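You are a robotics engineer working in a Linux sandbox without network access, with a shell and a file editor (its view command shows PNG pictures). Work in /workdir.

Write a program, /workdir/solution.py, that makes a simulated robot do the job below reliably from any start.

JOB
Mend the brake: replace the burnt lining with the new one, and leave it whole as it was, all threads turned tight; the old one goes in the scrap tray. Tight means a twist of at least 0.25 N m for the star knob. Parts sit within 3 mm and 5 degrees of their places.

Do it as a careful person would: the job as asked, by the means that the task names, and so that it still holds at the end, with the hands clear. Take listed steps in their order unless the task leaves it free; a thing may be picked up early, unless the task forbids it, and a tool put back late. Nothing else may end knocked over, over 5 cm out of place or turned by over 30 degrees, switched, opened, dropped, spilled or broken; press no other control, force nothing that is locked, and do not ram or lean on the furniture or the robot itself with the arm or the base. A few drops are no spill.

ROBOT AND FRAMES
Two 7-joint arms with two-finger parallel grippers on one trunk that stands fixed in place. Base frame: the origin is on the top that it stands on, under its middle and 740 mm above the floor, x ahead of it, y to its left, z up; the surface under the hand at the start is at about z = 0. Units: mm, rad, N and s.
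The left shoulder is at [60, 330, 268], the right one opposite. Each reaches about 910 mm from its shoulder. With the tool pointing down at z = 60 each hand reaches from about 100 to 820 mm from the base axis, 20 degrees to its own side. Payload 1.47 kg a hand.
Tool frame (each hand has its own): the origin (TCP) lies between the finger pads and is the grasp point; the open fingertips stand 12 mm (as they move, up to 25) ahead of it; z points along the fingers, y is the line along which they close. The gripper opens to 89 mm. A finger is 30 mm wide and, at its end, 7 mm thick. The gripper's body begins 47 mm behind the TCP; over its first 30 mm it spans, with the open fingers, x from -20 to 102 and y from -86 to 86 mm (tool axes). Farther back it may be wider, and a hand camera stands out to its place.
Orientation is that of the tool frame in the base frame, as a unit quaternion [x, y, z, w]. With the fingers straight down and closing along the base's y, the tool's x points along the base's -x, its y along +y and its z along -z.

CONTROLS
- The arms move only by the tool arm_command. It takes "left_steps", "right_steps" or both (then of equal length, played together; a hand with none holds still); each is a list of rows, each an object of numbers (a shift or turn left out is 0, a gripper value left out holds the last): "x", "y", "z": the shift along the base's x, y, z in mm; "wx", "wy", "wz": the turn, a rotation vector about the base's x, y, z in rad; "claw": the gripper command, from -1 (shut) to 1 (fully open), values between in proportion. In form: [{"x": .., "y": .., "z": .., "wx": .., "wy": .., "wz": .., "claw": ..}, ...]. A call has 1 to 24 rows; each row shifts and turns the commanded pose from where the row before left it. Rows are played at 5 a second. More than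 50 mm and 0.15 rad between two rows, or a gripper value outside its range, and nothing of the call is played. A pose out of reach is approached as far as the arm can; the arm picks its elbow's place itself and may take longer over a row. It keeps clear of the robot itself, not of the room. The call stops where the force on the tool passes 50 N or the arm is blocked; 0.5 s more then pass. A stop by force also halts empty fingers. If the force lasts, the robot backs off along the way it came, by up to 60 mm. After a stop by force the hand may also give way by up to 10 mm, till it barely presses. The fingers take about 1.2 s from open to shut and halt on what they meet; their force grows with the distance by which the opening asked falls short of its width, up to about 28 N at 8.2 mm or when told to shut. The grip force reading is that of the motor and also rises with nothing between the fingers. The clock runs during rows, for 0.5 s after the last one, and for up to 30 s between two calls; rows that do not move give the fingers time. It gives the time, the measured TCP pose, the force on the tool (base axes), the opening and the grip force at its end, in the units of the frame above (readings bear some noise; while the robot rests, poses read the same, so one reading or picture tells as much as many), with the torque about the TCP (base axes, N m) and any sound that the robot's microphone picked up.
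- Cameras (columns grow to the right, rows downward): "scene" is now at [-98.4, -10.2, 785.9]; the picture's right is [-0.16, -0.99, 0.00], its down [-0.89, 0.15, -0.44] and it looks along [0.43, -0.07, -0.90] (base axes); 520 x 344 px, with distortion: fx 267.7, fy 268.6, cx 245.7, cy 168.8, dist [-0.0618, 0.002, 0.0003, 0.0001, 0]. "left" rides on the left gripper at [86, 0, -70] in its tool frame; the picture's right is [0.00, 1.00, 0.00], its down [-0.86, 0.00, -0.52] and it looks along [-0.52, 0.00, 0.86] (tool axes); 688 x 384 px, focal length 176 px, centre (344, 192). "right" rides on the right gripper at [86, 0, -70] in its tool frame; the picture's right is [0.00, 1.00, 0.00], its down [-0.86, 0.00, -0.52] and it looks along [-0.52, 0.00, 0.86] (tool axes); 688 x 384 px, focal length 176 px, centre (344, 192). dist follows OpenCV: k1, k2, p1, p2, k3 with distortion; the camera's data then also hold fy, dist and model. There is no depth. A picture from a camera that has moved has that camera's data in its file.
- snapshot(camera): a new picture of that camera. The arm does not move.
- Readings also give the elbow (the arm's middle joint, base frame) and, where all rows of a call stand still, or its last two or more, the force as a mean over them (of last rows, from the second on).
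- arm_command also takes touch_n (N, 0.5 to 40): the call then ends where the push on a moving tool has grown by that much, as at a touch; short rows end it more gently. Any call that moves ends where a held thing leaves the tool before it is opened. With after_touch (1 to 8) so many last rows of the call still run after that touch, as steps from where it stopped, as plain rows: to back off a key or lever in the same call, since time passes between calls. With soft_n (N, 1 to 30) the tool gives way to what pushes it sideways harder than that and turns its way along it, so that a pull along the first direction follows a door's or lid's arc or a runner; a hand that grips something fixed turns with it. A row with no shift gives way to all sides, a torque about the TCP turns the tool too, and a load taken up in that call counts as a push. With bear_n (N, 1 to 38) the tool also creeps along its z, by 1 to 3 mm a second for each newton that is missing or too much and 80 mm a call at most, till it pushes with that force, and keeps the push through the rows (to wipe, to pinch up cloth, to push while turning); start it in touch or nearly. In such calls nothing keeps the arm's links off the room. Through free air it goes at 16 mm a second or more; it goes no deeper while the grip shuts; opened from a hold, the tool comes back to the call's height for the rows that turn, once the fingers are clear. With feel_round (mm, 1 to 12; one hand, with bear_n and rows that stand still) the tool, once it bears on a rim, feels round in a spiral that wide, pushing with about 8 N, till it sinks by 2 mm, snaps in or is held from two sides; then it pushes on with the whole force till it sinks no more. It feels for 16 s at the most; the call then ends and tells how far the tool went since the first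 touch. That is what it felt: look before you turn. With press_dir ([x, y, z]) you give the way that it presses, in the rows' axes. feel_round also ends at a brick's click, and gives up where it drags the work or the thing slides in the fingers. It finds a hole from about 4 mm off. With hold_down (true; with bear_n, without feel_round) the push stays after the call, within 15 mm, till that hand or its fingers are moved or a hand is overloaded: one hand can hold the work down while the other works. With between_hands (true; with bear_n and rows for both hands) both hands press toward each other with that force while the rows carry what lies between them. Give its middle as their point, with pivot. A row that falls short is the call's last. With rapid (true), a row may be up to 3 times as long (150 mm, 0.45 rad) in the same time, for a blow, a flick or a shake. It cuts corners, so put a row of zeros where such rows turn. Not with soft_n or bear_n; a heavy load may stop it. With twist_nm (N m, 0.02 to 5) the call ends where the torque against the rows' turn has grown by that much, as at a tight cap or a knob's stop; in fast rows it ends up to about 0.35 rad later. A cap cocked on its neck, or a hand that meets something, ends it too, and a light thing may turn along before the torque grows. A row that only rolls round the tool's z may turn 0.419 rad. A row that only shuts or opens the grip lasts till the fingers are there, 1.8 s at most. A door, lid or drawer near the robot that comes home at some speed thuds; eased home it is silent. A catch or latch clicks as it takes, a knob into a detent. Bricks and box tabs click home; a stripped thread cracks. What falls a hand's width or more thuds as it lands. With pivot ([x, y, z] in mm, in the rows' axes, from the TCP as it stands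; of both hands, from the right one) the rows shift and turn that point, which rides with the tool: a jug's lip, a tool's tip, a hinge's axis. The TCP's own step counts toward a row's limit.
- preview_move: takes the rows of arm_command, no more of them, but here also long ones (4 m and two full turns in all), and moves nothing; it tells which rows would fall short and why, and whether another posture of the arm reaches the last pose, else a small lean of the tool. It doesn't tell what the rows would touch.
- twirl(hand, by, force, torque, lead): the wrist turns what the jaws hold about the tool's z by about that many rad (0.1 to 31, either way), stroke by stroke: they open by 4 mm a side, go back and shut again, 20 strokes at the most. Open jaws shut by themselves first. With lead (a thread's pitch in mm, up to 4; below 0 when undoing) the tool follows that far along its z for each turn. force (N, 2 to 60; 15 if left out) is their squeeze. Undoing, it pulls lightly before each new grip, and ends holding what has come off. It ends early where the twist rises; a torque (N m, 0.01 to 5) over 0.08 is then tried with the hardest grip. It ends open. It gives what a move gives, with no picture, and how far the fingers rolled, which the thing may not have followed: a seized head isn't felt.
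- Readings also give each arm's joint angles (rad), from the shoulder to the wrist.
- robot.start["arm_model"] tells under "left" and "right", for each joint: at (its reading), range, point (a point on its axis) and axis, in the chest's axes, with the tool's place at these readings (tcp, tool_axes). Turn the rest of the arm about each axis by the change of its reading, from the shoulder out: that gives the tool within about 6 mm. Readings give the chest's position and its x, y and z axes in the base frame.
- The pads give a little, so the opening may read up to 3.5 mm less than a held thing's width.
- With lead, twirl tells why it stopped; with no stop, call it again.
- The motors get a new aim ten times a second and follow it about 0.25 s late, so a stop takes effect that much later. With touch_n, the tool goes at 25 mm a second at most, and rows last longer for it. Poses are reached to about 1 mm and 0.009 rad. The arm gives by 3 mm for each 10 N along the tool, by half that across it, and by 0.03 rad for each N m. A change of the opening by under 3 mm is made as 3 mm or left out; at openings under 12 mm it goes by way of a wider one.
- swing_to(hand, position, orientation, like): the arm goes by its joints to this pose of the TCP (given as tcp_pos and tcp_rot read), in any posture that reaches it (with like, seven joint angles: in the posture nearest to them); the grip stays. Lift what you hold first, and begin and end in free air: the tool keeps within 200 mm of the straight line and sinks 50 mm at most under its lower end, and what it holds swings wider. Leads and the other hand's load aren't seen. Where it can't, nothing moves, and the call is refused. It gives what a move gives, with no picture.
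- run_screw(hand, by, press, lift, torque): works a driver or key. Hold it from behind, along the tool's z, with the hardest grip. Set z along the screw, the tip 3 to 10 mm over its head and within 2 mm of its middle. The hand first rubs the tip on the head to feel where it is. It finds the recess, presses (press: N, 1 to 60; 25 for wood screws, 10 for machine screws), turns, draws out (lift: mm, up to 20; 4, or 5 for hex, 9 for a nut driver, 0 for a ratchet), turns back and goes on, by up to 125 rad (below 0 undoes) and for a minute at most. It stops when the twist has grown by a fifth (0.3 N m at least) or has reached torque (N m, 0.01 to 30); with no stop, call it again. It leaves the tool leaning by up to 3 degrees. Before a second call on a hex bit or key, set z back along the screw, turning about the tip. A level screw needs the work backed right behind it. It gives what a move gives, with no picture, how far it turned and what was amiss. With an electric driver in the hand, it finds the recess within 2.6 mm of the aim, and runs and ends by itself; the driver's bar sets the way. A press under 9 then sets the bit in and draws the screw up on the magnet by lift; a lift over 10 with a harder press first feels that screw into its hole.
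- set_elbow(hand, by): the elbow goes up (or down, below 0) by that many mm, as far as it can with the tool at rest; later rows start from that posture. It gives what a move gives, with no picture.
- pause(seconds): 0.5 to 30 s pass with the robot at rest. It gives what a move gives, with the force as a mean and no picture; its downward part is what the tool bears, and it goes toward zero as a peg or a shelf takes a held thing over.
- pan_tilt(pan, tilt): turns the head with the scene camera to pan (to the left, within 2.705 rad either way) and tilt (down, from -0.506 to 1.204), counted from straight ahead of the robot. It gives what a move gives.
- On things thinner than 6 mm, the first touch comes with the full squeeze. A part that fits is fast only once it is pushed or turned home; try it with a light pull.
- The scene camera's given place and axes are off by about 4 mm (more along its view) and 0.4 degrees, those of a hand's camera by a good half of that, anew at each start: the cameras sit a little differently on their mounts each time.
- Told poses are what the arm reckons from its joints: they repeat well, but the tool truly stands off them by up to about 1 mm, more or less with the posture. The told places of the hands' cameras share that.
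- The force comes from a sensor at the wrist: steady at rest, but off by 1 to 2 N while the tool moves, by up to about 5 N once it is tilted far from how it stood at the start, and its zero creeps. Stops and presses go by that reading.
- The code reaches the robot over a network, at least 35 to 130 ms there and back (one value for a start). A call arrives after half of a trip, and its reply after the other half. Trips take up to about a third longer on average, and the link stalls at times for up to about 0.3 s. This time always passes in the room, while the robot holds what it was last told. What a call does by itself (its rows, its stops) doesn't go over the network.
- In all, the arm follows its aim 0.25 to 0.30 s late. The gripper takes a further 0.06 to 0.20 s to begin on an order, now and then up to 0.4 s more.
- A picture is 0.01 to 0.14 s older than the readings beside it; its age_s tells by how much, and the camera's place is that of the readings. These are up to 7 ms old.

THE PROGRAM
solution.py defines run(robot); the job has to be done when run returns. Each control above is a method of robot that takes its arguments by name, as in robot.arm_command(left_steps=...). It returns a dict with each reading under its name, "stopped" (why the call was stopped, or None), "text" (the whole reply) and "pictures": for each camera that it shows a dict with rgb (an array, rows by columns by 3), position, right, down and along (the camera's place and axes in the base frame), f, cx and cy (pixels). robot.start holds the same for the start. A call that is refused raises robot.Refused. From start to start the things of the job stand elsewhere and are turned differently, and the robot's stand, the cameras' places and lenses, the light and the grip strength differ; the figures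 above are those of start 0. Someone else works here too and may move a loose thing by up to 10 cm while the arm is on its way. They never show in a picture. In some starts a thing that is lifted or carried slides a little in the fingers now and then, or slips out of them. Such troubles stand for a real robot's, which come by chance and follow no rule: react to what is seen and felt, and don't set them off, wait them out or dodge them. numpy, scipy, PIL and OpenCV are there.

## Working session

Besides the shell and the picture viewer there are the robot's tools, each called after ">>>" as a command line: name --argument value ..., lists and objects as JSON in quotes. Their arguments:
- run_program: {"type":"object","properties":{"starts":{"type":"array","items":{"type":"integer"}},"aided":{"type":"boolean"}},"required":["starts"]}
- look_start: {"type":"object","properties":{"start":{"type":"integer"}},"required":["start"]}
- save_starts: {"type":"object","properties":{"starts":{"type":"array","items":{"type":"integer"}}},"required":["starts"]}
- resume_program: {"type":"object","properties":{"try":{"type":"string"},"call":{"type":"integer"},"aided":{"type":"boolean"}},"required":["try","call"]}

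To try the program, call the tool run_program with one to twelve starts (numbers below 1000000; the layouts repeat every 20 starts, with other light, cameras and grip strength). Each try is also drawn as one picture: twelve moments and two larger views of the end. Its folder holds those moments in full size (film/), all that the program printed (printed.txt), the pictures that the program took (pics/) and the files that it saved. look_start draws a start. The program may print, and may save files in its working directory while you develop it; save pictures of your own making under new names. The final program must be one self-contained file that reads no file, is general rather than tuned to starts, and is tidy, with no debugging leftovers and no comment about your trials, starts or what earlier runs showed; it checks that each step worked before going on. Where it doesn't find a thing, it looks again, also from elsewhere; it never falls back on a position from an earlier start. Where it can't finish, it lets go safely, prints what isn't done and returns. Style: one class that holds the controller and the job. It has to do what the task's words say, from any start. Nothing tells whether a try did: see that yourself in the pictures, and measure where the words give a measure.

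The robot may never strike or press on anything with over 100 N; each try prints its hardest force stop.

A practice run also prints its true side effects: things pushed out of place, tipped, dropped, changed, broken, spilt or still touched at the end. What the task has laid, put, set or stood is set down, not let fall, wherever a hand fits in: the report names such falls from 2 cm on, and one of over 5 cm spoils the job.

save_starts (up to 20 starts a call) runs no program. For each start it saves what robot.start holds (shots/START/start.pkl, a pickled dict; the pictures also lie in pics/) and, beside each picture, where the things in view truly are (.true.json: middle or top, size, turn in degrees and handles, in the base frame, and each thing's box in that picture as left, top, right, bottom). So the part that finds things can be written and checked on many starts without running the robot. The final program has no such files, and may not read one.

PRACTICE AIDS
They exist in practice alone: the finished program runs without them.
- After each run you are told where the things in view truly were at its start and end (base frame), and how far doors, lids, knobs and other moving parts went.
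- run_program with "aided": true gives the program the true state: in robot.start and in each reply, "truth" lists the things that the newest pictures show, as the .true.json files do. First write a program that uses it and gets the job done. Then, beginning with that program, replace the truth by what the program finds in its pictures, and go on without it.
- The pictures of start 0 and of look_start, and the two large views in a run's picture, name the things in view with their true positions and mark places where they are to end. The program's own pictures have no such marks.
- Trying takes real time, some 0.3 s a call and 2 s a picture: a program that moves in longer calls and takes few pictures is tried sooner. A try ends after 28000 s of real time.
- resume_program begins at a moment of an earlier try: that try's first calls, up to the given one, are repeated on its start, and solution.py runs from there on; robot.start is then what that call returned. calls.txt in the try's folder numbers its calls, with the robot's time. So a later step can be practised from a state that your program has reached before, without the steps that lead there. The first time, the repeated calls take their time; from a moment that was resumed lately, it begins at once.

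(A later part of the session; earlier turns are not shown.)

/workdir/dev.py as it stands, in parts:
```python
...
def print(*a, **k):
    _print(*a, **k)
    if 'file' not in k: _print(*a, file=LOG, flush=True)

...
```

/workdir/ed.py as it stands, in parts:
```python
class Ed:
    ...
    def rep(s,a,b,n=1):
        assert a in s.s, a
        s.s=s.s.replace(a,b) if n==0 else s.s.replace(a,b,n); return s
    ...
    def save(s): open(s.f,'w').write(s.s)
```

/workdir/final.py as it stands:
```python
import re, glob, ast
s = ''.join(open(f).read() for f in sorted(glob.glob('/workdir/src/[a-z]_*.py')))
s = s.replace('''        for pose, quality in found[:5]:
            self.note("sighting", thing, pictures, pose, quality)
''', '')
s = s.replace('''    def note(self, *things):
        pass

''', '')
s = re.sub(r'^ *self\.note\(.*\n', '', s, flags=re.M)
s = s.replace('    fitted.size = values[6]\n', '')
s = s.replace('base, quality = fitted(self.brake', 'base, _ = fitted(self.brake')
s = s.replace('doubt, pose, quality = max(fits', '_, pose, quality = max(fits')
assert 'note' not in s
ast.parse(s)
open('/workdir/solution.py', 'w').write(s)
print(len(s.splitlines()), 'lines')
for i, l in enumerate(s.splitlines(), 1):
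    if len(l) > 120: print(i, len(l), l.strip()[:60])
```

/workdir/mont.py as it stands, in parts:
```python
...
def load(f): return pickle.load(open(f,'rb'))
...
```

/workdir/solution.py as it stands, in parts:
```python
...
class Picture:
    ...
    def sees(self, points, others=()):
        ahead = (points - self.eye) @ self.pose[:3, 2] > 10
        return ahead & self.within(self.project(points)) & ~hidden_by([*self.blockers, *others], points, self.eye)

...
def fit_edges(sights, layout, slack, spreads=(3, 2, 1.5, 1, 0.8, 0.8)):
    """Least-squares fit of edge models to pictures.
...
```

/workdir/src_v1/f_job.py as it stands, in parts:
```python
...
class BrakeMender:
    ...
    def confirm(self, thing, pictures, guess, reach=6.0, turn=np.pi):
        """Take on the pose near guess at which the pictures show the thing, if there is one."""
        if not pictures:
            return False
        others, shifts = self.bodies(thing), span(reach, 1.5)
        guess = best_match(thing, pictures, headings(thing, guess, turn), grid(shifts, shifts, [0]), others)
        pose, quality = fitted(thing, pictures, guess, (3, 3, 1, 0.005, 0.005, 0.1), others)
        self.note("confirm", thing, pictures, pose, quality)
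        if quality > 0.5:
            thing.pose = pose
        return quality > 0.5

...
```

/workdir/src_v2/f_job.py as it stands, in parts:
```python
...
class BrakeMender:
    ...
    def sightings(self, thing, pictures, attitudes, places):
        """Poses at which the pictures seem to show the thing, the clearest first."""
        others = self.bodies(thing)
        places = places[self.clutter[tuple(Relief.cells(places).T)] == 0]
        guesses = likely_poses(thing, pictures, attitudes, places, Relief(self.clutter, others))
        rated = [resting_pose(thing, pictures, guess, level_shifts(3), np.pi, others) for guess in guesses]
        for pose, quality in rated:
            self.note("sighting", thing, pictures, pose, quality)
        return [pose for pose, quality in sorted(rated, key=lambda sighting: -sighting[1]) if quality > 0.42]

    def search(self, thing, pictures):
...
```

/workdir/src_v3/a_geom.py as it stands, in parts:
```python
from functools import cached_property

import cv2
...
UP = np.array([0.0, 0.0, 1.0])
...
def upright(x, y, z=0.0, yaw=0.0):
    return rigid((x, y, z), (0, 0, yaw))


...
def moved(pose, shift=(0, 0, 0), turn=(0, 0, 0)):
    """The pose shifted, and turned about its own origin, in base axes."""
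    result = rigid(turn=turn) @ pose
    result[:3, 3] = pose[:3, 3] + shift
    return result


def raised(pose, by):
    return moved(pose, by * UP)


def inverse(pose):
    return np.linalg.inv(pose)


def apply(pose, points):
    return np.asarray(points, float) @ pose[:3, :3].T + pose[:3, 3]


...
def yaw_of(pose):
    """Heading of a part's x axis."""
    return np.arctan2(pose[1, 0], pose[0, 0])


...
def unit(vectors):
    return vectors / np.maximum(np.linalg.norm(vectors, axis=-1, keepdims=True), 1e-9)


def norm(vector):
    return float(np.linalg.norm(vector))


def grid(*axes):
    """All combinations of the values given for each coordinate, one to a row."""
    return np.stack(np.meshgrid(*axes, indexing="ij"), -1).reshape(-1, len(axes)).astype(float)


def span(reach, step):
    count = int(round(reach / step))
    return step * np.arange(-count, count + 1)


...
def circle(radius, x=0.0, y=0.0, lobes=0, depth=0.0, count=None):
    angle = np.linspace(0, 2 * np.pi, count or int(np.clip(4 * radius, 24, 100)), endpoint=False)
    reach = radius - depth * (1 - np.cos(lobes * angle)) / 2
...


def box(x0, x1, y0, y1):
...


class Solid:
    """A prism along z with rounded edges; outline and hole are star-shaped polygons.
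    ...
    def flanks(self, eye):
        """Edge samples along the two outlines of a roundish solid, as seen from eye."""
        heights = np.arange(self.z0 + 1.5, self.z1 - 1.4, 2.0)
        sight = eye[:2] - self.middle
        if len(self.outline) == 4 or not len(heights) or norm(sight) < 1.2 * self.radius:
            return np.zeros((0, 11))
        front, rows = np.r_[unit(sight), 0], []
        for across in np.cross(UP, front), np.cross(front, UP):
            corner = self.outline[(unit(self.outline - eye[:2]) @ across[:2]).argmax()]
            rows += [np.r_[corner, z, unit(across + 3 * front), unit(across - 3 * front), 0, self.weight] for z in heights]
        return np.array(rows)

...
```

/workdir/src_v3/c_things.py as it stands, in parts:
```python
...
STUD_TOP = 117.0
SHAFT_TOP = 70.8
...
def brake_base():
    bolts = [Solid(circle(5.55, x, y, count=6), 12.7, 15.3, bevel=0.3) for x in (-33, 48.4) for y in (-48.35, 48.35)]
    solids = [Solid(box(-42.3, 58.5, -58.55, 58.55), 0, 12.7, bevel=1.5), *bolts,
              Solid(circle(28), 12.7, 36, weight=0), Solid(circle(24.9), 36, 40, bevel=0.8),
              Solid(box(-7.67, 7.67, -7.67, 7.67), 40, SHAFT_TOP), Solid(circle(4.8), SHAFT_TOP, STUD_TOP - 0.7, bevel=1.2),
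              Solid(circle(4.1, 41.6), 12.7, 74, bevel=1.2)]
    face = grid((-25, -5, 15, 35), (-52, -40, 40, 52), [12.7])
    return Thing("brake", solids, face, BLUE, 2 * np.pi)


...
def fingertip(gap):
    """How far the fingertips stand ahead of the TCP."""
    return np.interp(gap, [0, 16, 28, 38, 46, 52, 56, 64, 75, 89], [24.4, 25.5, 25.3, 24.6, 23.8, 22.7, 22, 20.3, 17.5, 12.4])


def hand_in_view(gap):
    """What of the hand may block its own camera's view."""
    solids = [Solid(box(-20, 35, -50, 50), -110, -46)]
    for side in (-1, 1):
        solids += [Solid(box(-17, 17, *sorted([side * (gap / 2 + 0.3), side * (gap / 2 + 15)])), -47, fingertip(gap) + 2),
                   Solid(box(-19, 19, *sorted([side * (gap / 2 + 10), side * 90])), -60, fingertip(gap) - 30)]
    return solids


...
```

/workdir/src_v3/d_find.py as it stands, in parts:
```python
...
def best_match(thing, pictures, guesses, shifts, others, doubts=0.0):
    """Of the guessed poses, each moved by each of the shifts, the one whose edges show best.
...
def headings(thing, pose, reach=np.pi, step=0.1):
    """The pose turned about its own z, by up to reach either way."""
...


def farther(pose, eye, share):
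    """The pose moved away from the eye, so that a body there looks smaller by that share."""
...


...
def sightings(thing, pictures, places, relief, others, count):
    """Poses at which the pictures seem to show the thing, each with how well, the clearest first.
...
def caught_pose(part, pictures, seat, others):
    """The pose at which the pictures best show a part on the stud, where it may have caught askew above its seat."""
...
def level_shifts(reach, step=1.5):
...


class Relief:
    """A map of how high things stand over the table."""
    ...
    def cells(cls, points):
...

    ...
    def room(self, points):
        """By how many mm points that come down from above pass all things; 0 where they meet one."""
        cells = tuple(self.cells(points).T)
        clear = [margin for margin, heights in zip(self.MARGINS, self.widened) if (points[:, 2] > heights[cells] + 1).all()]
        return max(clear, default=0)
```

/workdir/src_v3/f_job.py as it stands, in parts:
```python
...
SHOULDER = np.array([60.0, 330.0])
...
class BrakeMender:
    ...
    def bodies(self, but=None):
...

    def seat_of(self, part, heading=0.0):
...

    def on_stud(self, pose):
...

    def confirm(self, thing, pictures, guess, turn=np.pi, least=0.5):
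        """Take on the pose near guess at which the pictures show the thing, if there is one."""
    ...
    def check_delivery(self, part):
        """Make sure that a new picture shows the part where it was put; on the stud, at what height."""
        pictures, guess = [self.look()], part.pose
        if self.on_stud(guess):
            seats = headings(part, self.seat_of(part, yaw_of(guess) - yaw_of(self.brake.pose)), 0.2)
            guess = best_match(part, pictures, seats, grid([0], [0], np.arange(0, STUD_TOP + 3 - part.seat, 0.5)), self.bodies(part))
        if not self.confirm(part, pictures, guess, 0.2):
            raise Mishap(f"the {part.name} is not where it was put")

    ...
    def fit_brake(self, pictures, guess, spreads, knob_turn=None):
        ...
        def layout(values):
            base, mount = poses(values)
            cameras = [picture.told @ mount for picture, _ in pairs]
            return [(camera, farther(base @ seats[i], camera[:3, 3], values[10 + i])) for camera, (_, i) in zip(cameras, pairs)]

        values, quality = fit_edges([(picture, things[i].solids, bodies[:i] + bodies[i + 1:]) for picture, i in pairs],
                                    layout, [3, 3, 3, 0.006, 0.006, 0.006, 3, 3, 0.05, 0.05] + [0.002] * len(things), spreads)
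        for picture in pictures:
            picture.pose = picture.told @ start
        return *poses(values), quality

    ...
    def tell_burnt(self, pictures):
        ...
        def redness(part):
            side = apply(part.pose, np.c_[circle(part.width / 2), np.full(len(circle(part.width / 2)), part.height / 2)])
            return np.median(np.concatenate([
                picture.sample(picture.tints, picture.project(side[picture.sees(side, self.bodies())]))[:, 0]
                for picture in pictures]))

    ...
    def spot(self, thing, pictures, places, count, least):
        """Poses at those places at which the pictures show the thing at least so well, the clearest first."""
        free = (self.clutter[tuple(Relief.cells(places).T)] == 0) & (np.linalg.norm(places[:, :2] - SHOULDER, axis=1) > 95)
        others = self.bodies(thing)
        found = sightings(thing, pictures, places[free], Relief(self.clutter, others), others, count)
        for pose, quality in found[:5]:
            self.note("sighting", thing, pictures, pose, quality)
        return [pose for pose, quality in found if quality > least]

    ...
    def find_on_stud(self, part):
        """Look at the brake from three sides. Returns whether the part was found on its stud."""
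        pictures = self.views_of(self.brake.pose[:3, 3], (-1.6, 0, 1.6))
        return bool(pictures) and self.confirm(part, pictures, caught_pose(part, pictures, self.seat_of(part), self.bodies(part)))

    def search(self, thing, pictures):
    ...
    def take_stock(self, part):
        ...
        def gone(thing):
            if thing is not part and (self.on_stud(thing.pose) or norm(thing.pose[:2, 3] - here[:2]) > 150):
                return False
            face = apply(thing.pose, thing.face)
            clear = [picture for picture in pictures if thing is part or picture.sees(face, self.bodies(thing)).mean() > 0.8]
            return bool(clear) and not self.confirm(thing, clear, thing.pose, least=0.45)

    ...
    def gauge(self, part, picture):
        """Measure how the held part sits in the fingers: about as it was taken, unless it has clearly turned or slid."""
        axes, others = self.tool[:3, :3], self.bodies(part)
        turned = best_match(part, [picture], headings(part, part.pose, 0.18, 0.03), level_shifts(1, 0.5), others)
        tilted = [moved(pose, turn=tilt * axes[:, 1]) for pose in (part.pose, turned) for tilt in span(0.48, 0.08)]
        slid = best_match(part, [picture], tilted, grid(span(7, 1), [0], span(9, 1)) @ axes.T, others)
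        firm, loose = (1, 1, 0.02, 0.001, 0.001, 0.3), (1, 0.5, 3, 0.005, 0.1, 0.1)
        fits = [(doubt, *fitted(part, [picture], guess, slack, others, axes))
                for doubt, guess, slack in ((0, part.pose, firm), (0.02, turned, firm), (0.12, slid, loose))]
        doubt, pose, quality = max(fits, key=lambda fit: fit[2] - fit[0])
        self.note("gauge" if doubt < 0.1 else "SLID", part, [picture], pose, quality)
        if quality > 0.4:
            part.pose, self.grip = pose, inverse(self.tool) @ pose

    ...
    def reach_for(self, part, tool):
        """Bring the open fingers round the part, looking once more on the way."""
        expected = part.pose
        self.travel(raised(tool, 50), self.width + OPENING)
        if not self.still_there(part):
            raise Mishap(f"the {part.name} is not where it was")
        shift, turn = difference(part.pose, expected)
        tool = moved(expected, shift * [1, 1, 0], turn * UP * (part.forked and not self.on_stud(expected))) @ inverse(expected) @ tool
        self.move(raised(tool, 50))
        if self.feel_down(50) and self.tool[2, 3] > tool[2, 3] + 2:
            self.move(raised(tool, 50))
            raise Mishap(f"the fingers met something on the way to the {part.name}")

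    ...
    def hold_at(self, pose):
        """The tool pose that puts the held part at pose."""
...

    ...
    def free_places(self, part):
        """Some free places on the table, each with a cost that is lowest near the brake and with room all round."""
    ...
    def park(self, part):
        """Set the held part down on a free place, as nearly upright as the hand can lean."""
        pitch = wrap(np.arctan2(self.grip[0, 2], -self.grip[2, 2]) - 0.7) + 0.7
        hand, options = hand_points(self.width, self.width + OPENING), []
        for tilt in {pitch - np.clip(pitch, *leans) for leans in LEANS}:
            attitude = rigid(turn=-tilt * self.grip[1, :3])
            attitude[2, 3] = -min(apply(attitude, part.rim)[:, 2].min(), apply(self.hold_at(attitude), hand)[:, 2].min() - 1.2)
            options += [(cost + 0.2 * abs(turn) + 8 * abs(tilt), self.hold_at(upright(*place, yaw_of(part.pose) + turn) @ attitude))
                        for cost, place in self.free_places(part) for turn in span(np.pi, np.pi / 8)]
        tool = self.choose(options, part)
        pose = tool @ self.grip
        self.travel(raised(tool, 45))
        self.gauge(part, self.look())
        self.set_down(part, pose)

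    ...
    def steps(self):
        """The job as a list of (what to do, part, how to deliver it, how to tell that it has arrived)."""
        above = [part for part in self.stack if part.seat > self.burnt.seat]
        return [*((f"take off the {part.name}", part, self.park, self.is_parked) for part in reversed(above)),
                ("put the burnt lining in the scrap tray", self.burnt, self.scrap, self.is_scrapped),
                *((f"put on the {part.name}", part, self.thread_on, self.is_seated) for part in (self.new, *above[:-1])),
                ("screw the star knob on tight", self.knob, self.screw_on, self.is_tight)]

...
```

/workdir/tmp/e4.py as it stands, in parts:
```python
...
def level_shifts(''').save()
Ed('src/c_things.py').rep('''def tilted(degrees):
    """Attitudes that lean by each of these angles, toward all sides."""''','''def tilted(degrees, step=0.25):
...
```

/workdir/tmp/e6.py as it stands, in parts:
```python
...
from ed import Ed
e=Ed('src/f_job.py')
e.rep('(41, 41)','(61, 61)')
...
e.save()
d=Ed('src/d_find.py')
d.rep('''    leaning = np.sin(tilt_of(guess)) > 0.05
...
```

```bash
cd /workdir && cat > tmp/e1.py <<'EOF'
import sys; sys.path.insert(0,'/workdir')
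from ed import Ed
Ed('src/a_geom.py').rep('from functools import cached_property\n', '''"""Replace the burnt lining of the brake.

The left hand unscrews the star knob, lays out the parts above the burnt lining, sets that lining
down in the scrap tray, threads the new lining and the parts back on and screws the knob tight.
All things are found by fitting models of their edges to the pictures of the hand's camera.
"""
from functools import cached_property
''').rep('''            rows += [np.r_[corner, z, unit(across + 3 * front), unit(across - 3 * front), 0, self.weight] for z in heights]
''', '''            normals = np.r_[unit(across + 3 * front), unit(across - 3 * front)]
            rows += [np.r_[corner, z, normals, 0, self.weight] for z in heights]
''').save()
Ed('src/c_things.py').rep('''              Solid(box(-7.67, 7.67, -7.67, 7.67), 40, SHAFT_TOP), Solid(circle(4.8), SHAFT_TOP, STUD_TOP - 0.7, bevel=1.2),
              Solid(circle(4.1, 41.6), 12.7, 74, bevel=1.2)]
''', '''              Solid(box(-7.67, 7.67, -7.67, 7.67), 40, SHAFT_TOP),
              Solid(circle(4.8), SHAFT_TOP, STUD_TOP - 0.7, bevel=1.2), Solid(circle(4.1, 41.6), 12.7, 74, bevel=1.2)]
''').rep('''    return np.interp(gap, [0, 16, 28, 38, 46, 52, 56, 64, 75, 89], [24.4, 25.5, 25.3, 24.6, 23.8, 22.7, 22, 20.3, 17.5, 12.4])
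''', '''    return np.interp(gap, [0, 16, 28, 38, 46, 52, 56, 64, 75, 89],
                     [24.4, 25.5, 25.3, 24.6, 23.8, 22.7, 22, 20.3, 17.5, 12.4])
''').rep('''    solids = [Solid(box(-20, 35, -50, 50), -110, -46)]
    for side in (-1, 1):
        solids += [Solid(box(-17, 17, *sorted([side * (gap / 2 + 0.3), side * (gap / 2 + 15)])), -47, fingertip(gap) + 2),
                   Solid(box(-19, 19, *sorted([side * (gap / 2 + 10), side * 90])), -60, fingertip(gap) - 30)]
''', '''    solids, tip = [Solid(box(-20, 35, -50, 50), -110, -46)], fingertip(gap)
    for side in (-1, 1):
        solids += [Solid(box(-17, 17, *sorted([side * (gap / 2 + 0.3), side * (gap / 2 + 15)])), -47, tip + 2),
                   Solid(box(-19, 19, *sorted([side * (gap / 2 + 10), side * 90])), -60, tip - 30)]
''').save()
Ed('src/d_find.py').rep('''        clear = [margin for margin, heights in zip(self.MARGINS, self.widened) if (points[:, 2] > heights[cells] + 1).all()]
        return max(clear, default=0)
''', '''        return max((margin for margin, heights in zip(self.MARGINS, self.widened)
                    if (points[:, 2] > heights[cells] + 1).all()), default=0)
''').save()
e=Ed('src/f_job.py')
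e.rep('''            guess = best_match(part, pictures, seats, grid([0], [0], np.arange(0, STUD_TOP + 3 - part.seat, 0.5)), self.bodies(part))
''', '''            heights = grid([0], [0], np.arange(0, STUD_TOP + 3 - part.seat, 0.5))
            guess = best_match(part, pictures, seats, heights, self.bodies(part))
''')
e.rep('''            return [(camera, farther(base @ seats[i], camera[:3, 3], values[10 + i])) for camera, (_, i) in zip(cameras, pairs)]

        values, quality = fit_edges([(picture, things[i].solids, bodies[:i] + bodies[i + 1:]) for picture, i in pairs],
                                    layout, [3, 3, 3, 0.006, 0.006, 0.006, 3, 3, 0.05, 0.05] + [0.002] * len(things), spreads)
''', '''            return [(camera, farther(base @ seats[i], camera[:3, 3], values[10 + i]))
                    for camera, (_, i) in zip(cameras, pairs)]

        sights = [(picture, things[i].solids, bodies[:i] + bodies[i + 1:]) for picture, i in pairs]
        slack = [3, 3, 3, 0.006, 0.006, 0.006, 3, 3, 0.05, 0.05] + [0.002] * len(things)
        values, quality = fit_edges(sights, layout, slack, spreads)
''')
e.rep('''            side = apply(part.pose, np.c_[circle(part.width / 2), np.full(len(circle(part.width / 2)), part.height / 2)])
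''', '''            rim = circle(part.width / 2)
            side = apply(part.pose, np.c_[rim, np.full(len(rim), part.height / 2)])
''')
e.rep('''        free = (self.clutter[tuple(Relief.cells(places).T)] == 0) & (np.linalg.norm(places[:, :2] - SHOULDER, axis=1) > 95)
        others = self.bodies(thing)
        found = sightings(thing, pictures, places[free], Relief(self.clutter, others), others, count)
''', '''        places = places[self.clutter[tuple(Relief.cells(places).T)] == 0]
        places = places[np.linalg.norm(places[:, :2] - SHOULDER, axis=1) > 95]
        if not pictures or not len(places):
            return []
        others = self.bodies(thing)
        found = sightings(thing, pictures, places, Relief(self.clutter, others), others, count)
''')
e.rep('''        return bool(pictures) and self.confirm(part, pictures, caught_pose(part, pictures, self.seat_of(part), self.bodies(part)))
''', '''        if not pictures:
            return False
        return self.confirm(part, pictures, caught_pose(part, pictures, self.seat_of(part), self.bodies(part)))
''')
e.rep('''            face = apply(thing.pose, thing.face)
            clear = [picture for picture in pictures if thing is part or picture.sees(face, self.bodies(thing)).mean() > 0.8]
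''', '''            face, others = apply(thing.pose, thing.face), self.bodies(thing)
            clear = [picture for picture in pictures if thing is part or picture.sees(face, others).mean() > 0.8]
''')
e.rep('''        """Measure how the held part sits in the fingers: about as it was taken, unless it has clearly turned or slid."""
        axes, others = self.tool[:3, :3], self.bodies(part)
        turned = best_match(part, [picture], headings(part, part.pose, 0.18, 0.03), level_shifts(1, 0.5), others)
        tilted = [moved(pose, turn=tilt * axes[:, 1]) for pose in (part.pose, turned) for tilt in span(0.48, 0.08)]
        slid = best_match(part, [picture], tilted, grid(span(7, 1), [0], span(9, 1)) @ axes.T, others)
''', '''        """Measure how the held part sits in the fingers: about as it was taken, unless it clearly turned or slid."""
        axes, others = self.tool[:3, :3], self.bodies(part)
        shifts = grid(span(3, 0.5), span(1, 0.5), [0]) @ axes.T * [1, 1, 0]
        turned = best_match(part, [picture], headings(part, part.pose, 0.18, 0.03), shifts, others)
        tipped = [moved(pose, turn=tilt * axes[:, 1]) for pose in (part.pose, turned) for tilt in span(0.48, 0.08)]
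        slid = best_match(part, [picture], tipped, grid(span(7, 1), [0], span(9, 1)) @ axes.T, others)
''')
e.rep('''        tool = moved(expected, shift * [1, 1, 0], turn * UP * (part.forked and not self.on_stud(expected))) @ inverse(expected) @ tool
''', '''        turn = turn * UP * (part.forked and not self.on_stud(expected))
        tool = moved(expected, shift * [1, 1, 0], turn) @ inverse(expected) @ tool
''')
e.rep('''            attitude[2, 3] = -min(apply(attitude, part.rim)[:, 2].min(), apply(self.hold_at(attitude), hand)[:, 2].min() - 1.2)
            options += [(cost + 0.2 * abs(turn) + 8 * abs(tilt), self.hold_at(upright(*place, yaw_of(part.pose) + turn) @ attitude))
                        for cost, place in self.free_places(part) for turn in span(np.pi, np.pi / 8)]
''', '''            lowest = min(apply(attitude, part.rim)[:, 2].min(), apply(self.hold_at(attitude), hand)[:, 2].min() - 1.2)
            hold = self.hold_at(raised(attitude, -lowest))
            options += [(cost + 0.2 * abs(turn) + 8 * abs(tilt), upright(*place, yaw_of(part.pose) + turn) @ hold)
                        for cost, place in self.free_places(part) for turn in span(np.pi, np.pi / 8)]
''')
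e.rep('''        return [*((f"take off the {part.name}", part, self.park, self.is_parked) for part in reversed(above)),
                ("put the burnt lining in the scrap tray", self.burnt, self.scrap, self.is_scrapped),
                *((f"put on the {part.name}", part, self.thread_on, self.is_seated) for part in (self.new, *above[:-1])),
''', '''        threaded = [self.new, *above[:-1]]
        return [*((f"take off the {part.name}", part, self.park, self.is_parked) for part in reversed(above)),
                ("put the burnt lining in the scrap tray", self.burnt, self.scrap, self.is_scrapped),
                *((f"put on the {part.name}", part, self.thread_on, self.is_seated) for part in threaded),
''')
e.save()
EOF
python3 tmp/e1.py && python3 final.py && cat > tmp/unused.py <<'EOF'
import ast,re,collections
s=open('/workdir/solution.py').read(); t=ast.parse(s)
names=set()
for n in ast.walk(t):
    if isinstance(n,(ast.FunctionDef,ast.ClassDef)): names.add(n.name)
    if isinstance(n,ast.Attribute) and isinstance(n.ctx,ast.Store): names.add(n.attr)
for n in t.body:
    if isinstance(n,ast.Assign):
        for x in ast.walk(n.targets[0]):
            if isinstance(x,ast.Name): names.add(x.id)
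for n in sorted(names):
    if len(re.findall(r'\b'+n+r'\b',s))<2: print('unused',n)
for f in ast.walk(t):
    if isinstance(f,ast.FunctionDef):
        st={x.id for x in ast.walk(f) if isinstance(x,ast.Name) and isinstance(x.ctx,ast.Store)}|{a.arg for a in f.args.args}
        ld={x.id for x in ast.walk(f) if isinstance(x,ast.Name) and not isinstance(x.ctx,ast.Store)}
        for v in st-ld-{'_','self','cls'}: print('local',f.name,v)
EOF
python3 tmp/unused.py
```

```text
1519 lines
```

>>> run_program --starts '[80,81,82,83,84,85,86,87,88,89]' --aided false

```text
start 80: the program ran to its end; ended at 571 s after 350 calls; force stops 0; side effects: none; picture: runs/037_start80/film.png
truly, at the start (base frame, mm): lining middle [195.0, 112.0, 6.0], turned 125.0 degrees; brake disc middle [310.0, 100.0, 58.0], turned -90.0 degrees; lining middle [322.0, 100.0, 69.0], turned -90.0 degrees; spring plate middle [310.0, 100.0, 91.0], turned -90.0 degrees; star knob middle [310.0, 100.0, 119.0], turned -90.0 degrees; burnt lining middle [322.0, 100.0, 46.0], turned -90.0 degrees; scrap top [358.0, -197.0, 4.0], turned -107.0 degrees; brake leaflet middle [572.0, 149.0, 133.0], turned -103.0 degrees; scrap tray middle [358.0, -197.0, 13.0], turned -107.0 degrees
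truly, at the end (base frame, mm): lining middle [320.0, 100.0, 46.0], turned -90.0 degrees; brake disc middle [310.0, 100.0, 57.0], turned -180.0 degrees; lining middle [321.0, 100.0, 69.0], turned -90.0 degrees; spring plate middle [310.0, 99.0, 91.0], turned -105.0 degrees; star knob middle [310.0, 100.0, 119.0], turned 77.0 degrees; burnt lining middle [359.0, -199.0, 10.0], turned -107.0 degrees; scrap top [358.0, -197.0, 4.0], turned -107.0 degrees; brake leaflet middle [572.0, 149.0, 133.0], turned -103.0 degrees
The brake is mended.

start 81: the program ran to its end; ended at 567 s after 327 calls; force stops 0; side effects: none; picture: runs/037_start81/film.png
truly, at the start (base frame, mm): lining middle [279.0, 207.0, 6.0], turned 61.0 degrees; brake disc middle [310.0, 50.0, 58.0], turned -90.0 degrees; lining middle [322.0, 50.0, 69.0], turned -90.0 degrees; spring plate middle [310.0, 50.0, 91.0], turned -90.0 degrees; star knob middle [310.0, 50.0, 119.0], turned -90.0 degrees; burnt lining middle [322.0, 50.0, 46.0], turned -90.0 degrees; scrap top [454.0, -218.0, 4.0], turned -73.0 degrees; scrap tray middle [454.0, -218.0, 13.0], turned -73.0 degrees; brake leaflet middle [642.0, 112.0, 133.0], turned -104.0 degrees
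truly, at the end (base frame, mm): lining middle [321.0, 51.0, 46.0], turned -91.0 degrees; brake disc middle [310.0, 50.0, 57.0], turned -89.0 degrees; lining middle [322.0, 50.0, 69.0], turned -90.0 degrees; spring plate middle [310.0, 50.0, 91.0], turned -133.0 degrees; star knob middle [310.0, 50.0, 119.0], turned 87.0 degrees; burnt lining middle [454.0, -219.0, 10.0], turned -163.0 degrees; scrap top [454.0, -218.0, 4.0], turned -73.0 degrees; brake leaflet middle [642.0, 112.0, 133.0], turned -104.0 degrees
The brake is mended.

start 82: the program ran to its end; ended at 691 s after 389 calls; force stops 0; side effects: none; picture: runs/037_start82/film.png
truly, at the start (base frame, mm): lining middle [125.0, 180.0, 6.0], turned -51.0 degrees; brake disc middle [260.0, 150.0, 58.0], turned -90.0 degrees; lining middle [272.0, 150.0, 69.0], turned -90.0 degrees; spring plate middle [260.0, 150.0, 91.0], turned -90.0 degrees; star knob middle [260.0, 150.0, 119.0], turned -90.0 degrees; burnt lining middle [272.0, 150.0, 46.0], turned -90.0 degrees; scrap top [187.0, 0.0, 4.0], turned -121.0 degrees; brake leaflet middle [522.0, 94.0, 133.0], turned -91.0 degrees; scrap tray middle [187.0, 0.0, 13.0], turned -121.0 degrees
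truly, at the end (base frame, mm): lining middle [270.0, 150.0, 46.0], turned -90.0 degrees; brake disc middle [260.0, 150.0, 57.0], turned -90.0 degrees; lining middle [272.0, 150.0, 69.0], turned -90.0 degrees; spring plate middle [261.0, 150.0, 91.0], turned -31.0 degrees; star knob middle [260.0, 150.0, 119.0], turned 103.0 degrees; burnt lining middle [187.0, 0.0, 10.0], turned 149.0 degrees; scrap top [187.0, 0.0, 4.0], turned -121.0 degrees; brake leaflet middle [522.0, 94.0, 133.0], turned -91.0 degrees; scrap tray middle [187.0, 0.0, 13.0], turned -121.0 degrees
The brake is mended.

start 83: the program ran to its end; ended at 636 s after 385 calls; force stops 0; side effects: none; picture: runs/037_start83/film.png
truly, at the start (base frame, mm): lining middle [212.0, 223.0, 6.0], turned -65.0 degrees; brake disc middle [260.0, 100.0, 58.0], turned -90.0 degrees; lining middle [272.0, 100.0, 69.0], turned -90.0 degrees; spring plate middle [260.0, 100.0, 91.0], turned -90.0 degrees; star knob middle [260.0, 100.0, 119.0], turned -90.0 degrees; burnt lining middle [272.0, 100.0, 46.0], turned -90.0 degrees; scrap top [214.0, -81.0, 4.0], turned -78.0 degrees; brake leaflet middle [545.0, -25.0, 133.0], turned -79.0 degrees
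truly, at the end (base frame, mm): lining middle [270.0, 100.0, 46.0], turned -90.0 degrees; brake disc middle [260.0, 100.0, 57.0], turned -92.0 degrees; lining middle [271.0, 100.0, 69.0], turned -90.0 degrees; spring plate middle [260.0, 100.0, 91.0], turned -88.0 degrees; star knob middle [260.0, 100.0, 119.0], turned 69.0 degrees; burnt lining middle [215.0, -82.0, 10.0], turned -168.0 degrees; scrap top [214.0, -81.0, 4.0], turned -78.0 degrees; scrap tray middle [214.0, -81.0, 13.0], turned -78.0 degrees; brake leaflet middle [553.0, -28.0, 133.0], turned -81.0 degrees
Trying again: the upper lining slipped out of the fingers.
The brake is mended.

start 84: the program ran to its end; ended at 561 s after 335 calls; force stops 0; side effects: none; picture: runs/037_start84/film.png
truly, at the start (base frame, mm): lining middle [229.0, 134.0, 6.0], turned -50.0 degrees; brake disc middle [310.0, 50.0, 58.0], turned -90.0 degrees; lining middle [322.0, 50.0, 69.0], turned -90.0 degrees; spring plate middle [310.0, 50.0, 91.0], turned -90.0 degrees; star knob middle [310.0, 50.0, 119.0], turned -90.0 degrees; burnt lining middle [322.0, 50.0, 46.0], turned -90.0 degrees; scrap top [268.0, -128.0, 4.0], turned -121.0 degrees; scrap tray middle [268.0, -128.0, 13.0], turned -121.0 degrees; brake leaflet middle [593.0, 32.0, 133.0], turned -101.0 degrees
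truly, at the end (base frame, mm): lining middle [321.0, 50.0, 46.0], turned -91.0 degrees; brake disc middle [310.0, 50.0, 57.0], turned -89.0 degrees; lining middle [322.0, 50.0, 69.0], turned -90.0 degrees; spring plate middle [310.0, 49.0, 91.0], turned -92.0 degrees; star knob middle [310.0, 50.0, 119.0], turned 76.0 degrees; burnt lining middle [268.0, -128.0, 10.0], turned -121.0 degrees; scrap top [268.0, -128.0, 4.0], turned -121.0 degrees; brake leaflet middle [593.0, 32.0, 133.0], turned -101.0 degrees; scrap tray middle [268.0, -128.0, 13.0], turned -121.0 degrees
The brake is mended.

start 85: the program ran to its end; ended at 598 s after 365 calls; force stops 0; side effects: none; picture: runs/037_start85/film.png
truly, at the start (base frame, mm): lining middle [181.0, 319.0, 6.0], turned -133.0 degrees; brake disc middle [310.0, 100.0, 58.0], turned -90.0 degrees; lining middle [322.0, 100.0, 69.0], turned -90.0 degrees; spring plate middle [310.0, 100.0, 91.0], turned -90.0 degrees; star knob middle [310.0, 100.0, 119.0], turned -90.0 degrees; burnt lining middle [322.0, 100.0, 46.0], turned -90.0 degrees; scrap top [230.0, -153.0, 4.0], turned -104.0 degrees; brake leaflet middle [645.0, 89.0, 133.0], turned -79.0 degrees; scrap tray middle [230.0, -153.0, 13.0], turned -104.0 degrees
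truly, at the end (base frame, mm): lining middle [320.0, 100.0, 46.0], turned -90.0 degrees; brake disc middle [310.0, 100.0, 57.0], turned -89.0 degrees; lining middle [322.0, 100.0, 69.0], turned -90.0 degrees; spring plate middle [310.0, 99.0, 91.0], turned -92.0 degrees; star knob middle [310.0, 100.0, 119.0], turned -54.0 degrees; burnt lining middle [231.0, -153.0, 10.0], turned 166.0 degrees; scrap top [230.0, -153.0, 4.0], turned -104.0 degrees; brake leaflet middle [645.0, 89.0, 133.0], turned -79.0 degrees; scrap tray middle [230.0, -153.0, 13.0], turned -104.0 degrees
The brake is mended.

start 86: the program ran to its end; ended at 570 s after 345 calls; force stops 0; side effects: none; picture: runs/037_start86/film.png
truly, at the start (base frame, mm): lining middle [406.0, 141.0, 6.0], turned -40.0 degrees; brake disc middle [260.0, 0.0, 58.0], turned -90.0 degrees; lining middle [272.0, 0.0, 69.0], turned -90.0 degrees; spring plate middle [260.0, 0.0, 91.0], turned -90.0 degrees; star knob middle [260.0, 0.0, 119.0], turned -90.0 degrees; burnt lining middle [272.0, 0.0, 46.0], turned -90.0 degrees; scrap top [227.0, -278.0, 4.0], turned -80.0 degrees; brake leaflet middle [616.0, -17.0, 133.0], turned -89.0 degrees; scrap tray middle [227.0, -278.0, 13.0], turned -80.0 degrees
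truly, at the end (base frame, mm): lining middle [270.0, 0.0, 46.0], turned -90.0 degrees; brake disc middle [260.0, 0.0, 57.0], turned 1.0 degrees; lining middle [272.0, 0.0, 69.0], turned -90.0 degrees; spring plate middle [260.0, 0.0, 91.0], turned -89.0 degrees; star knob middle [260.0, 0.0, 119.0], turned 86.0 degrees; burnt lining middle [228.0, -279.0, 10.0], turned -102.0 degrees; scrap top [227.0, -278.0, 4.0], turned -80.0 degrees; brake leaflet middle [616.0, -17.0, 133.0], turned -89.0 degrees; scrap tray middle [227.0, -278.0, 13.0], turned -80.0 degrees
The brake is mended.

start 87: the program ran to its end; ended at 580 s after 342 calls; force stops 0; side effects: none; picture: runs/037_start87/film.png
truly, at the start (base frame, mm): lining middle [283.0, 294.0, 6.0], turned -123.0 degrees; brake disc middle [310.0, 50.0, 58.0], turned -90.0 degrees; lining middle [322.0, 50.0, 69.0], turned -90.0 degrees; spring plate middle [310.0, 50.0, 91.0], turned -90.0 degrees; star knob middle [310.0, 50.0, 119.0], turned -90.0 degrees; burnt lining middle [322.0, 50.0, 46.0], turned -90.0 degrees; scrap top [301.0, -167.0, 4.0], turned -109.0 degrees; brake leaflet middle [560.0, 54.0, 133.0], turned -98.0 degrees; scrap tray middle [301.0, -167.0, 13.0], turned -109.0 degrees
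truly, at the end (base frame, mm): lining middle [322.0, 50.0, 46.0], turned -90.0 degrees; brake disc middle [310.0, 50.0, 57.0], turned -90.0 degrees; lining middle [322.0, 50.0, 69.0], turned -90.0 degrees; spring plate middle [311.0, 49.0, 91.0], turned -61.0 degrees; star knob middle [310.0, 50.0, 119.0], turned 73.0 degrees; burnt lining middle [301.0, -169.0, 10.0], turned -132.0 degrees; scrap top [301.0, -167.0, 4.0], turned -109.0 degrees; brake leaflet middle [560.0, 54.0, 133.0], turned -98.0 degrees; scrap tray middle [301.0, -167.0, 13.0], turned -109.0 degrees
Trying again: the spring plate is not where it was.
The brake is mended.

start 88: the program ran to its end; ended at 566 s after 332 calls; force stops 0; side effects: none; picture: runs/037_start88/film.png
truly, at the start (base frame, mm): lining middle [413.0, 184.0, 6.0], turned -37.0 degrees; brake disc middle [310.0, 50.0, 58.0], turned -90.0 degrees; lining middle [322.0, 50.0, 69.0], turned -90.0 degrees; spring plate middle [310.0, 50.0, 91.0], turned -90.0 degrees; star knob middle [310.0, 50.0, 119.0], turned -90.0 degrees; burnt lining middle [322.0, 50.0, 46.0], turned -90.0 degrees; scrap top [203.0, -200.0, 4.0], turned -129.0 degrees; brake leaflet middle [580.0, 82.0, 133.0], turned -90.0 degrees; scrap tray middle [203.0, -200.0, 13.0], turned -129.0 degrees
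truly, at the end (base frame, mm): lining middle [322.0, 50.0, 46.0], turned -90.0 degrees; brake disc middle [310.0, 50.0, 57.0], turned -1.0 degrees; lining middle [322.0, 49.0, 69.0], turned -90.0 degrees; spring plate middle [310.0, 49.0, 91.0], turned -90.0 degrees; star knob middle [310.0, 50.0, 119.0], turned 82.0 degrees; burnt lining middle [204.0, -201.0, 10.0], turned -174.0 degrees; scrap top [203.0, -200.0, 4.0], turned -129.0 degrees; brake leaflet middle [580.0, 82.0, 133.0], turned -90.0 degrees; scrap tray middle [203.0, -200.0, 13.0], turned -129.0 degrees
The brake is mended.

start 89: the program ran to its end; ended at 579 s after 323 calls; force stops 0; side effects: none; picture: runs/037_start89/film.png
truly, at the start (base frame, mm): lining middle [307.0, 268.0, 6.0], turned 83.0 degrees; brake disc middle [310.0, 100.0, 58.0], turned -90.0 degrees; lining middle [322.0, 100.0, 69.0], turned -90.0 degrees; spring plate middle [310.0, 100.0, 91.0], turned -90.0 degrees; star knob middle [310.0, 100.0, 119.0], turned -90.0 degrees; burnt lining middle [322.0, 100.0, 46.0], turned -90.0 degrees; scrap top [226.0, -163.0, 4.0], turned -123.0 degrees; brake leaflet middle [556.0, 127.0, 133.0], turned -92.0 degrees; scrap tray middle [226.0, -163.0, 13.0], turned -123.0 degrees
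truly, at the end (base frame, mm): lining middle [321.0, 100.0, 46.0], turned -90.0 degrees; brake disc middle [310.0, 100.0, 57.0], turned -91.0 degrees; lining middle [322.0, 100.0, 69.0], turned -90.0 degrees; spring plate middle [311.0, 99.0, 91.0], turned -62.0 degrees; star knob middle [310.0, 100.0, 119.0], turned 90.0 degrees; burnt lining middle [226.0, -163.0, 10.0], turned -123.0 degrees; scrap top [226.0, -163.0, 4.0], turned -123.0 degrees; brake leaflet middle [556.0, 127.0, 133.0], turned -92.0 degrees; scrap tray middle [226.0, -163.0, 13.0], turned -123.0 degrees
The brake is mended.
```

```bash
cd /workdir && ls runs/037_start83 runs/037_start83/film; ls runs/037_start83/pics | wc -l; tail -32 runs/037_start85/calls.txt | cut -c1-220; cat tmp/moved.py
```

```text
runs/037_start83:
calls.txt
film
film.png
pics
printed.txt
solution.py

runs/037_start83/film:
00_0s.png
01_47s.png
02_81s.png
03_108s.png
04_139s.png
05_177s.png
06_223s.png
07_276s.png
08_345s.png
09_429s.png
10_530s.png
11_636s.png
130
334 559.4 s arm_command
335 560.2 s arm_command
336 562.1 s arm_command
337 568.7 s arm_command
338 570.3 s arm_command
339 573.3 s arm_command
340 574.0 s arm_command
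341 576.0 s arm_command
342 577.4 s arm_command
343 578.6 s arm_command
344 579.5 s arm_command
345 581.5 s arm_command
346 582.2 s arm_command
347 583.0 s arm_command
348 583.8 s arm_command
349 584.5 s arm_command
350 585.3 s arm_command
351 586.1 s arm_command
352 586.9 s arm_command
353 587.7 s arm_command
354 588.5 s arm_command
355 589.2 s arm_command
356 590.0 s arm_command
357 590.8 s arm_command
358 591.6 s arm_command
359 592.3 s arm_command
360 593.1 s arm_command
361 593.9 s arm_command
362 595.1 s arm_command
363 596.0 s arm_command
364 596.1 s snapshot
365 597.6 s arm_command
import sys,glob
sys.path.insert(0,'/workdir')
from vislib import *
for r in sys.argv[1:]:
    last={}
    for f in sorted(glob.glob(f'/workdir/runs/{r}/p*.pkl')):
        d=load(f)
        for t in d['truth'] or []:
            if t['name'] in ('scrap tray','brake leaflet'):
                v=(t['centre'],t['yaw'])
                if t['name'] in last and (norm(np.subtract(v[0],last[t['name']][0][0]))>1.1): print(r,t['name'],last[t['name']],'->',v,f[-8:],d['clock'],d['tool'][:3,3],d['held'])
                last[t['name']]=(v,f[-8:],d['clock'])
```

View /workdir/runs/037_start83/film.png

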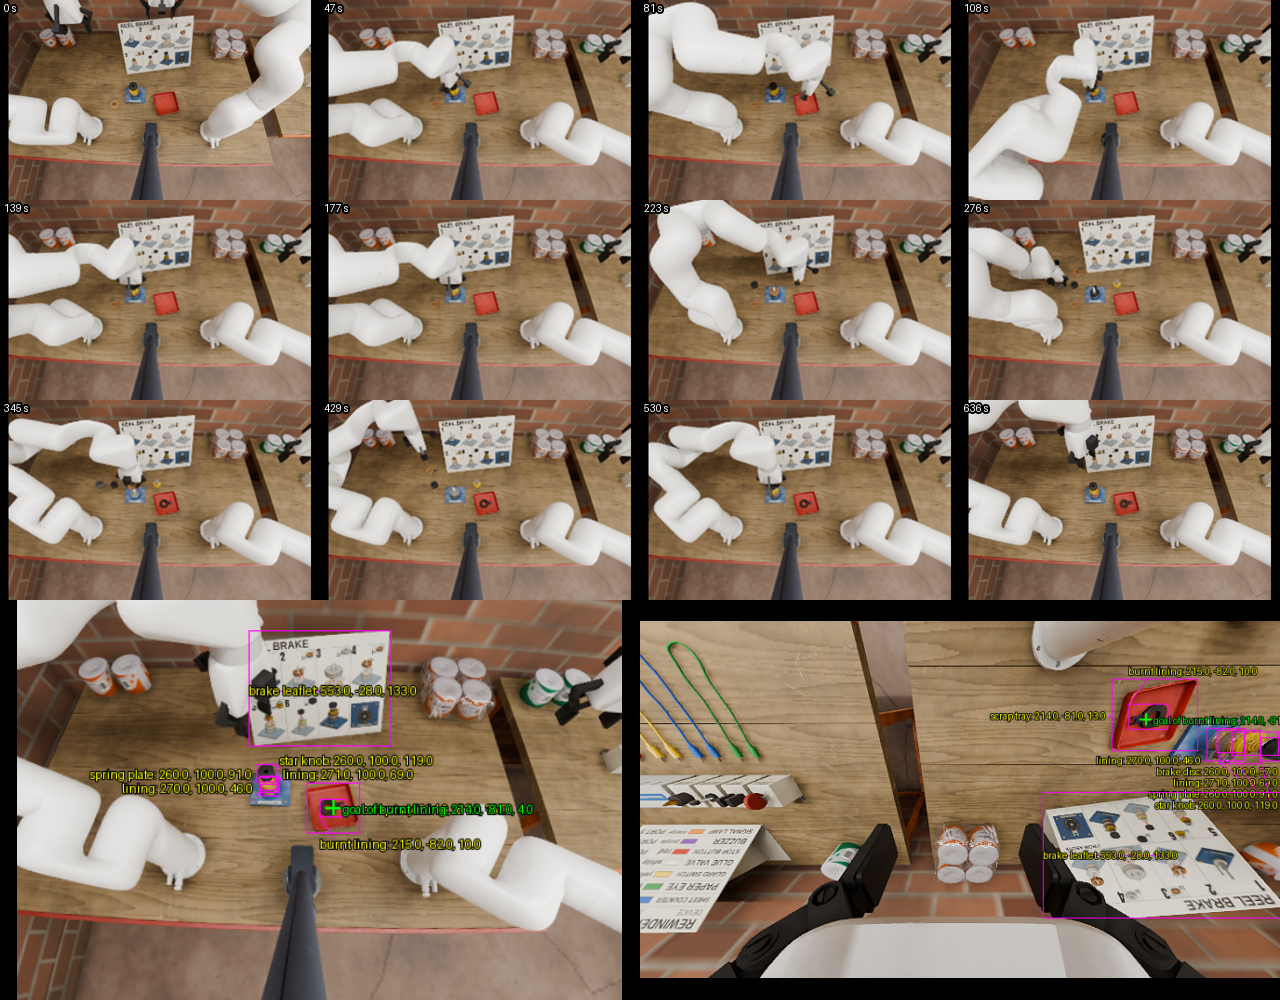

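```bash
cd /workdir && python3 - <<'EOF'
import json,glob,numpy as np
fs=sorted(glob.glob('runs/037_start83/pics/*.json'))
print(json.load(open(fs[40])))
sn=[l.split() for l in open('runs/037_start83/calls.txt') if 'snapshot' in l]
print(len(fs),len(sn))
for f in fs[-32:]:
    d=json.load(open(f)); print(f.split('/')[-1], np.round(d['position']), np.round(d['along'],2))
print([ (s[0],s[1]) for s in sn[-32:]])
EOF
grep -v "arm_command\|snapshot\|preview" runs/037_start83/calls.txt
```

```text
{'position': [415.9, 330.4, 144.4], 'right': [-0.0037, -1.0, 0.0027], 'down': [-0.8545, 0.0046, 0.5196], 'along': [-0.5196, -0.0003, -0.8545], 'f': 175.8, 'cx': 344.0, 'cy': 192.0, 'age_s': 0.085}
65 62
211_left.json [ 222. -103.  201.] [-0.01  0.03 -1.  ]
212_left.json [ 222. -103.  201.] [-0.01  0.03 -1.  ]
219_left.json [ 225. -102.  186.] [-0.02  0.02 -1.  ]
222_left.json [282. 247. 144.] [-0.49 -0.16 -0.85]
230_left.json [344.  90. 226.] [-0.51  0.07 -0.85]
235_left.json [343.  88. 171.] [-0.51  0.07 -0.86]
239_left.json [343.  88. 194.] [-0.51  0.07 -0.86]
242_left.json [416. 330. 144.] [-0.52 -0.   -0.85]
250_left.json [344.  99. 227.] [-0.52  0.01 -0.86]
253_left.json [345. 100. 171.] [-0.52  0.01 -0.86]
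259_left.json [344.  99. 170.] [-0.52  0.01 -0.85]
266_left.json [343.  94. 171.] [-0.52  0.04 -0.85]
272_left.json [344.  97. 170.] [-0.52  0.03 -0.86]
278_left.json [344.  91. 199.] [-0.51  0.06 -0.86]
282_left.json [503. 202. 144.] [-0.48  0.18 -0.86]
291_left.json [415.  71. 248.] [-0.51 -0.06 -0.86]
294_left.json [320. -24. 248.] [ 0.06  0.51 -0.86]
298_left.json [482. 210. 248.] [-0.27  0.44 -0.86]
301_left.json [499. 342. 248.] [-0.37 -0.36 -0.86]
304_left.json [432. 195. 144.] [ 0.02  0.52 -0.86]
312_left.json [343. 100. 227.] [-0.51  0.01 -0.86]
317_left.json [344.  99. 171.] [-0.52  0.01 -0.86]
321_left.json [344.  99. 210.] [-0.51  0.01 -0.86]
324_left.json [392. -99. 144.] [-0.3   0.43 -0.85]
332_left.json [309.  32. 227.] [-0.31  0.42 -0.85]
337_left.json [310.  32. 216.] [-0.31  0.41 -0.86]
343_left.json [310.  32. 216.] [-0.31  0.42 -0.85]
349_left.json [307.  34. 217.] [-0.29  0.4  -0.87]
358_left.json [308.  34. 221.] [-0.29  0.4  -0.87]
361_left.json [405. 206. 154.] [-0.49  0.18 -0.86]
368_left.json [274. 185. 237.] [-0.09 -0.5  -0.86]
427_left.json [306. 173. 260.] [-0.28 -0.43 -0.86]
[('181', '320.3'), ('182', '320.7'), ('188', '327.8'), ('191', '333.8'), ('198', '344.6'), ('203', '350.6'), ('207', '356.7'), ('210', '360.7'), ('217', '371.8'), ('220', '376.3'), ('226', '381.8'), ('232', '388.9'), ('238', '394.4'), ('244', '402.2'), ('247', '406.0'), ('256', '419.0'), ('259', '423.2'), ('262', '429.3'), ('265', '433.4'), ('268', '440.7'), ('275', '452.9'), ('280', '459.0'), ('284', '463.9'), ('287', '467.7'), ('294', '477.9'), ('299', '482.7'), ('305', '488.5'), ('311', '494.2'), ('319', '506.0'), ('322', '509.1'), ('329', '521.2'), ('384', '634.7')]
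3 6.6 s swing_to
```

```bash
cd /workdir && python3 - <<'EOF'
import cv2,glob,numpy as np
fs=sorted(glob.glob('runs/037_start83/film/*.png'))
ims=[cv2.imread(f) for f in fs]; print(ims[0].shape)
g=[cv2.cvtColor(i,cv2.COLOR_BGR2GRAY).astype(np.float32) for i in ims]
H,W=g[0].shape
sx,sy=W/303,H/200
t=g[0][int(18*sy):int(60*sy),int(165*sx):int(190*sx)]
for f,x in zip(fs,g):
    r=cv2.matchTemplate(x,t,cv2.TM_CCOEFF_NORMED); _,m,_,l=cv2.minMaxLoc(r); print(f[-12:],l,round(m,2))
cv2.imwrite('tmp/v4.png',np.vstack([np.hstack(ims[6:8]),np.hstack(ims[8:10])]))
EOF
```

```text
(400, 640, 3)
lm/00_0s.png (348, 36) 1.0
m/01_47s.png (348, 36) 0.98
m/02_81s.png (585, 264) 0.69
/03_108s.png (348, 36) 0.98
/04_139s.png (348, 36) 0.98
/05_177s.png (348, 36) 0.98
/06_223s.png (348, 36) 0.98
/07_276s.png (349, 35) 0.98
/08_345s.png (349, 35) 0.98
/09_429s.png (349, 35) 0.98
/10_530s.png (349, 35) 0.98
/11_636s.png (349, 35) 0.98
```

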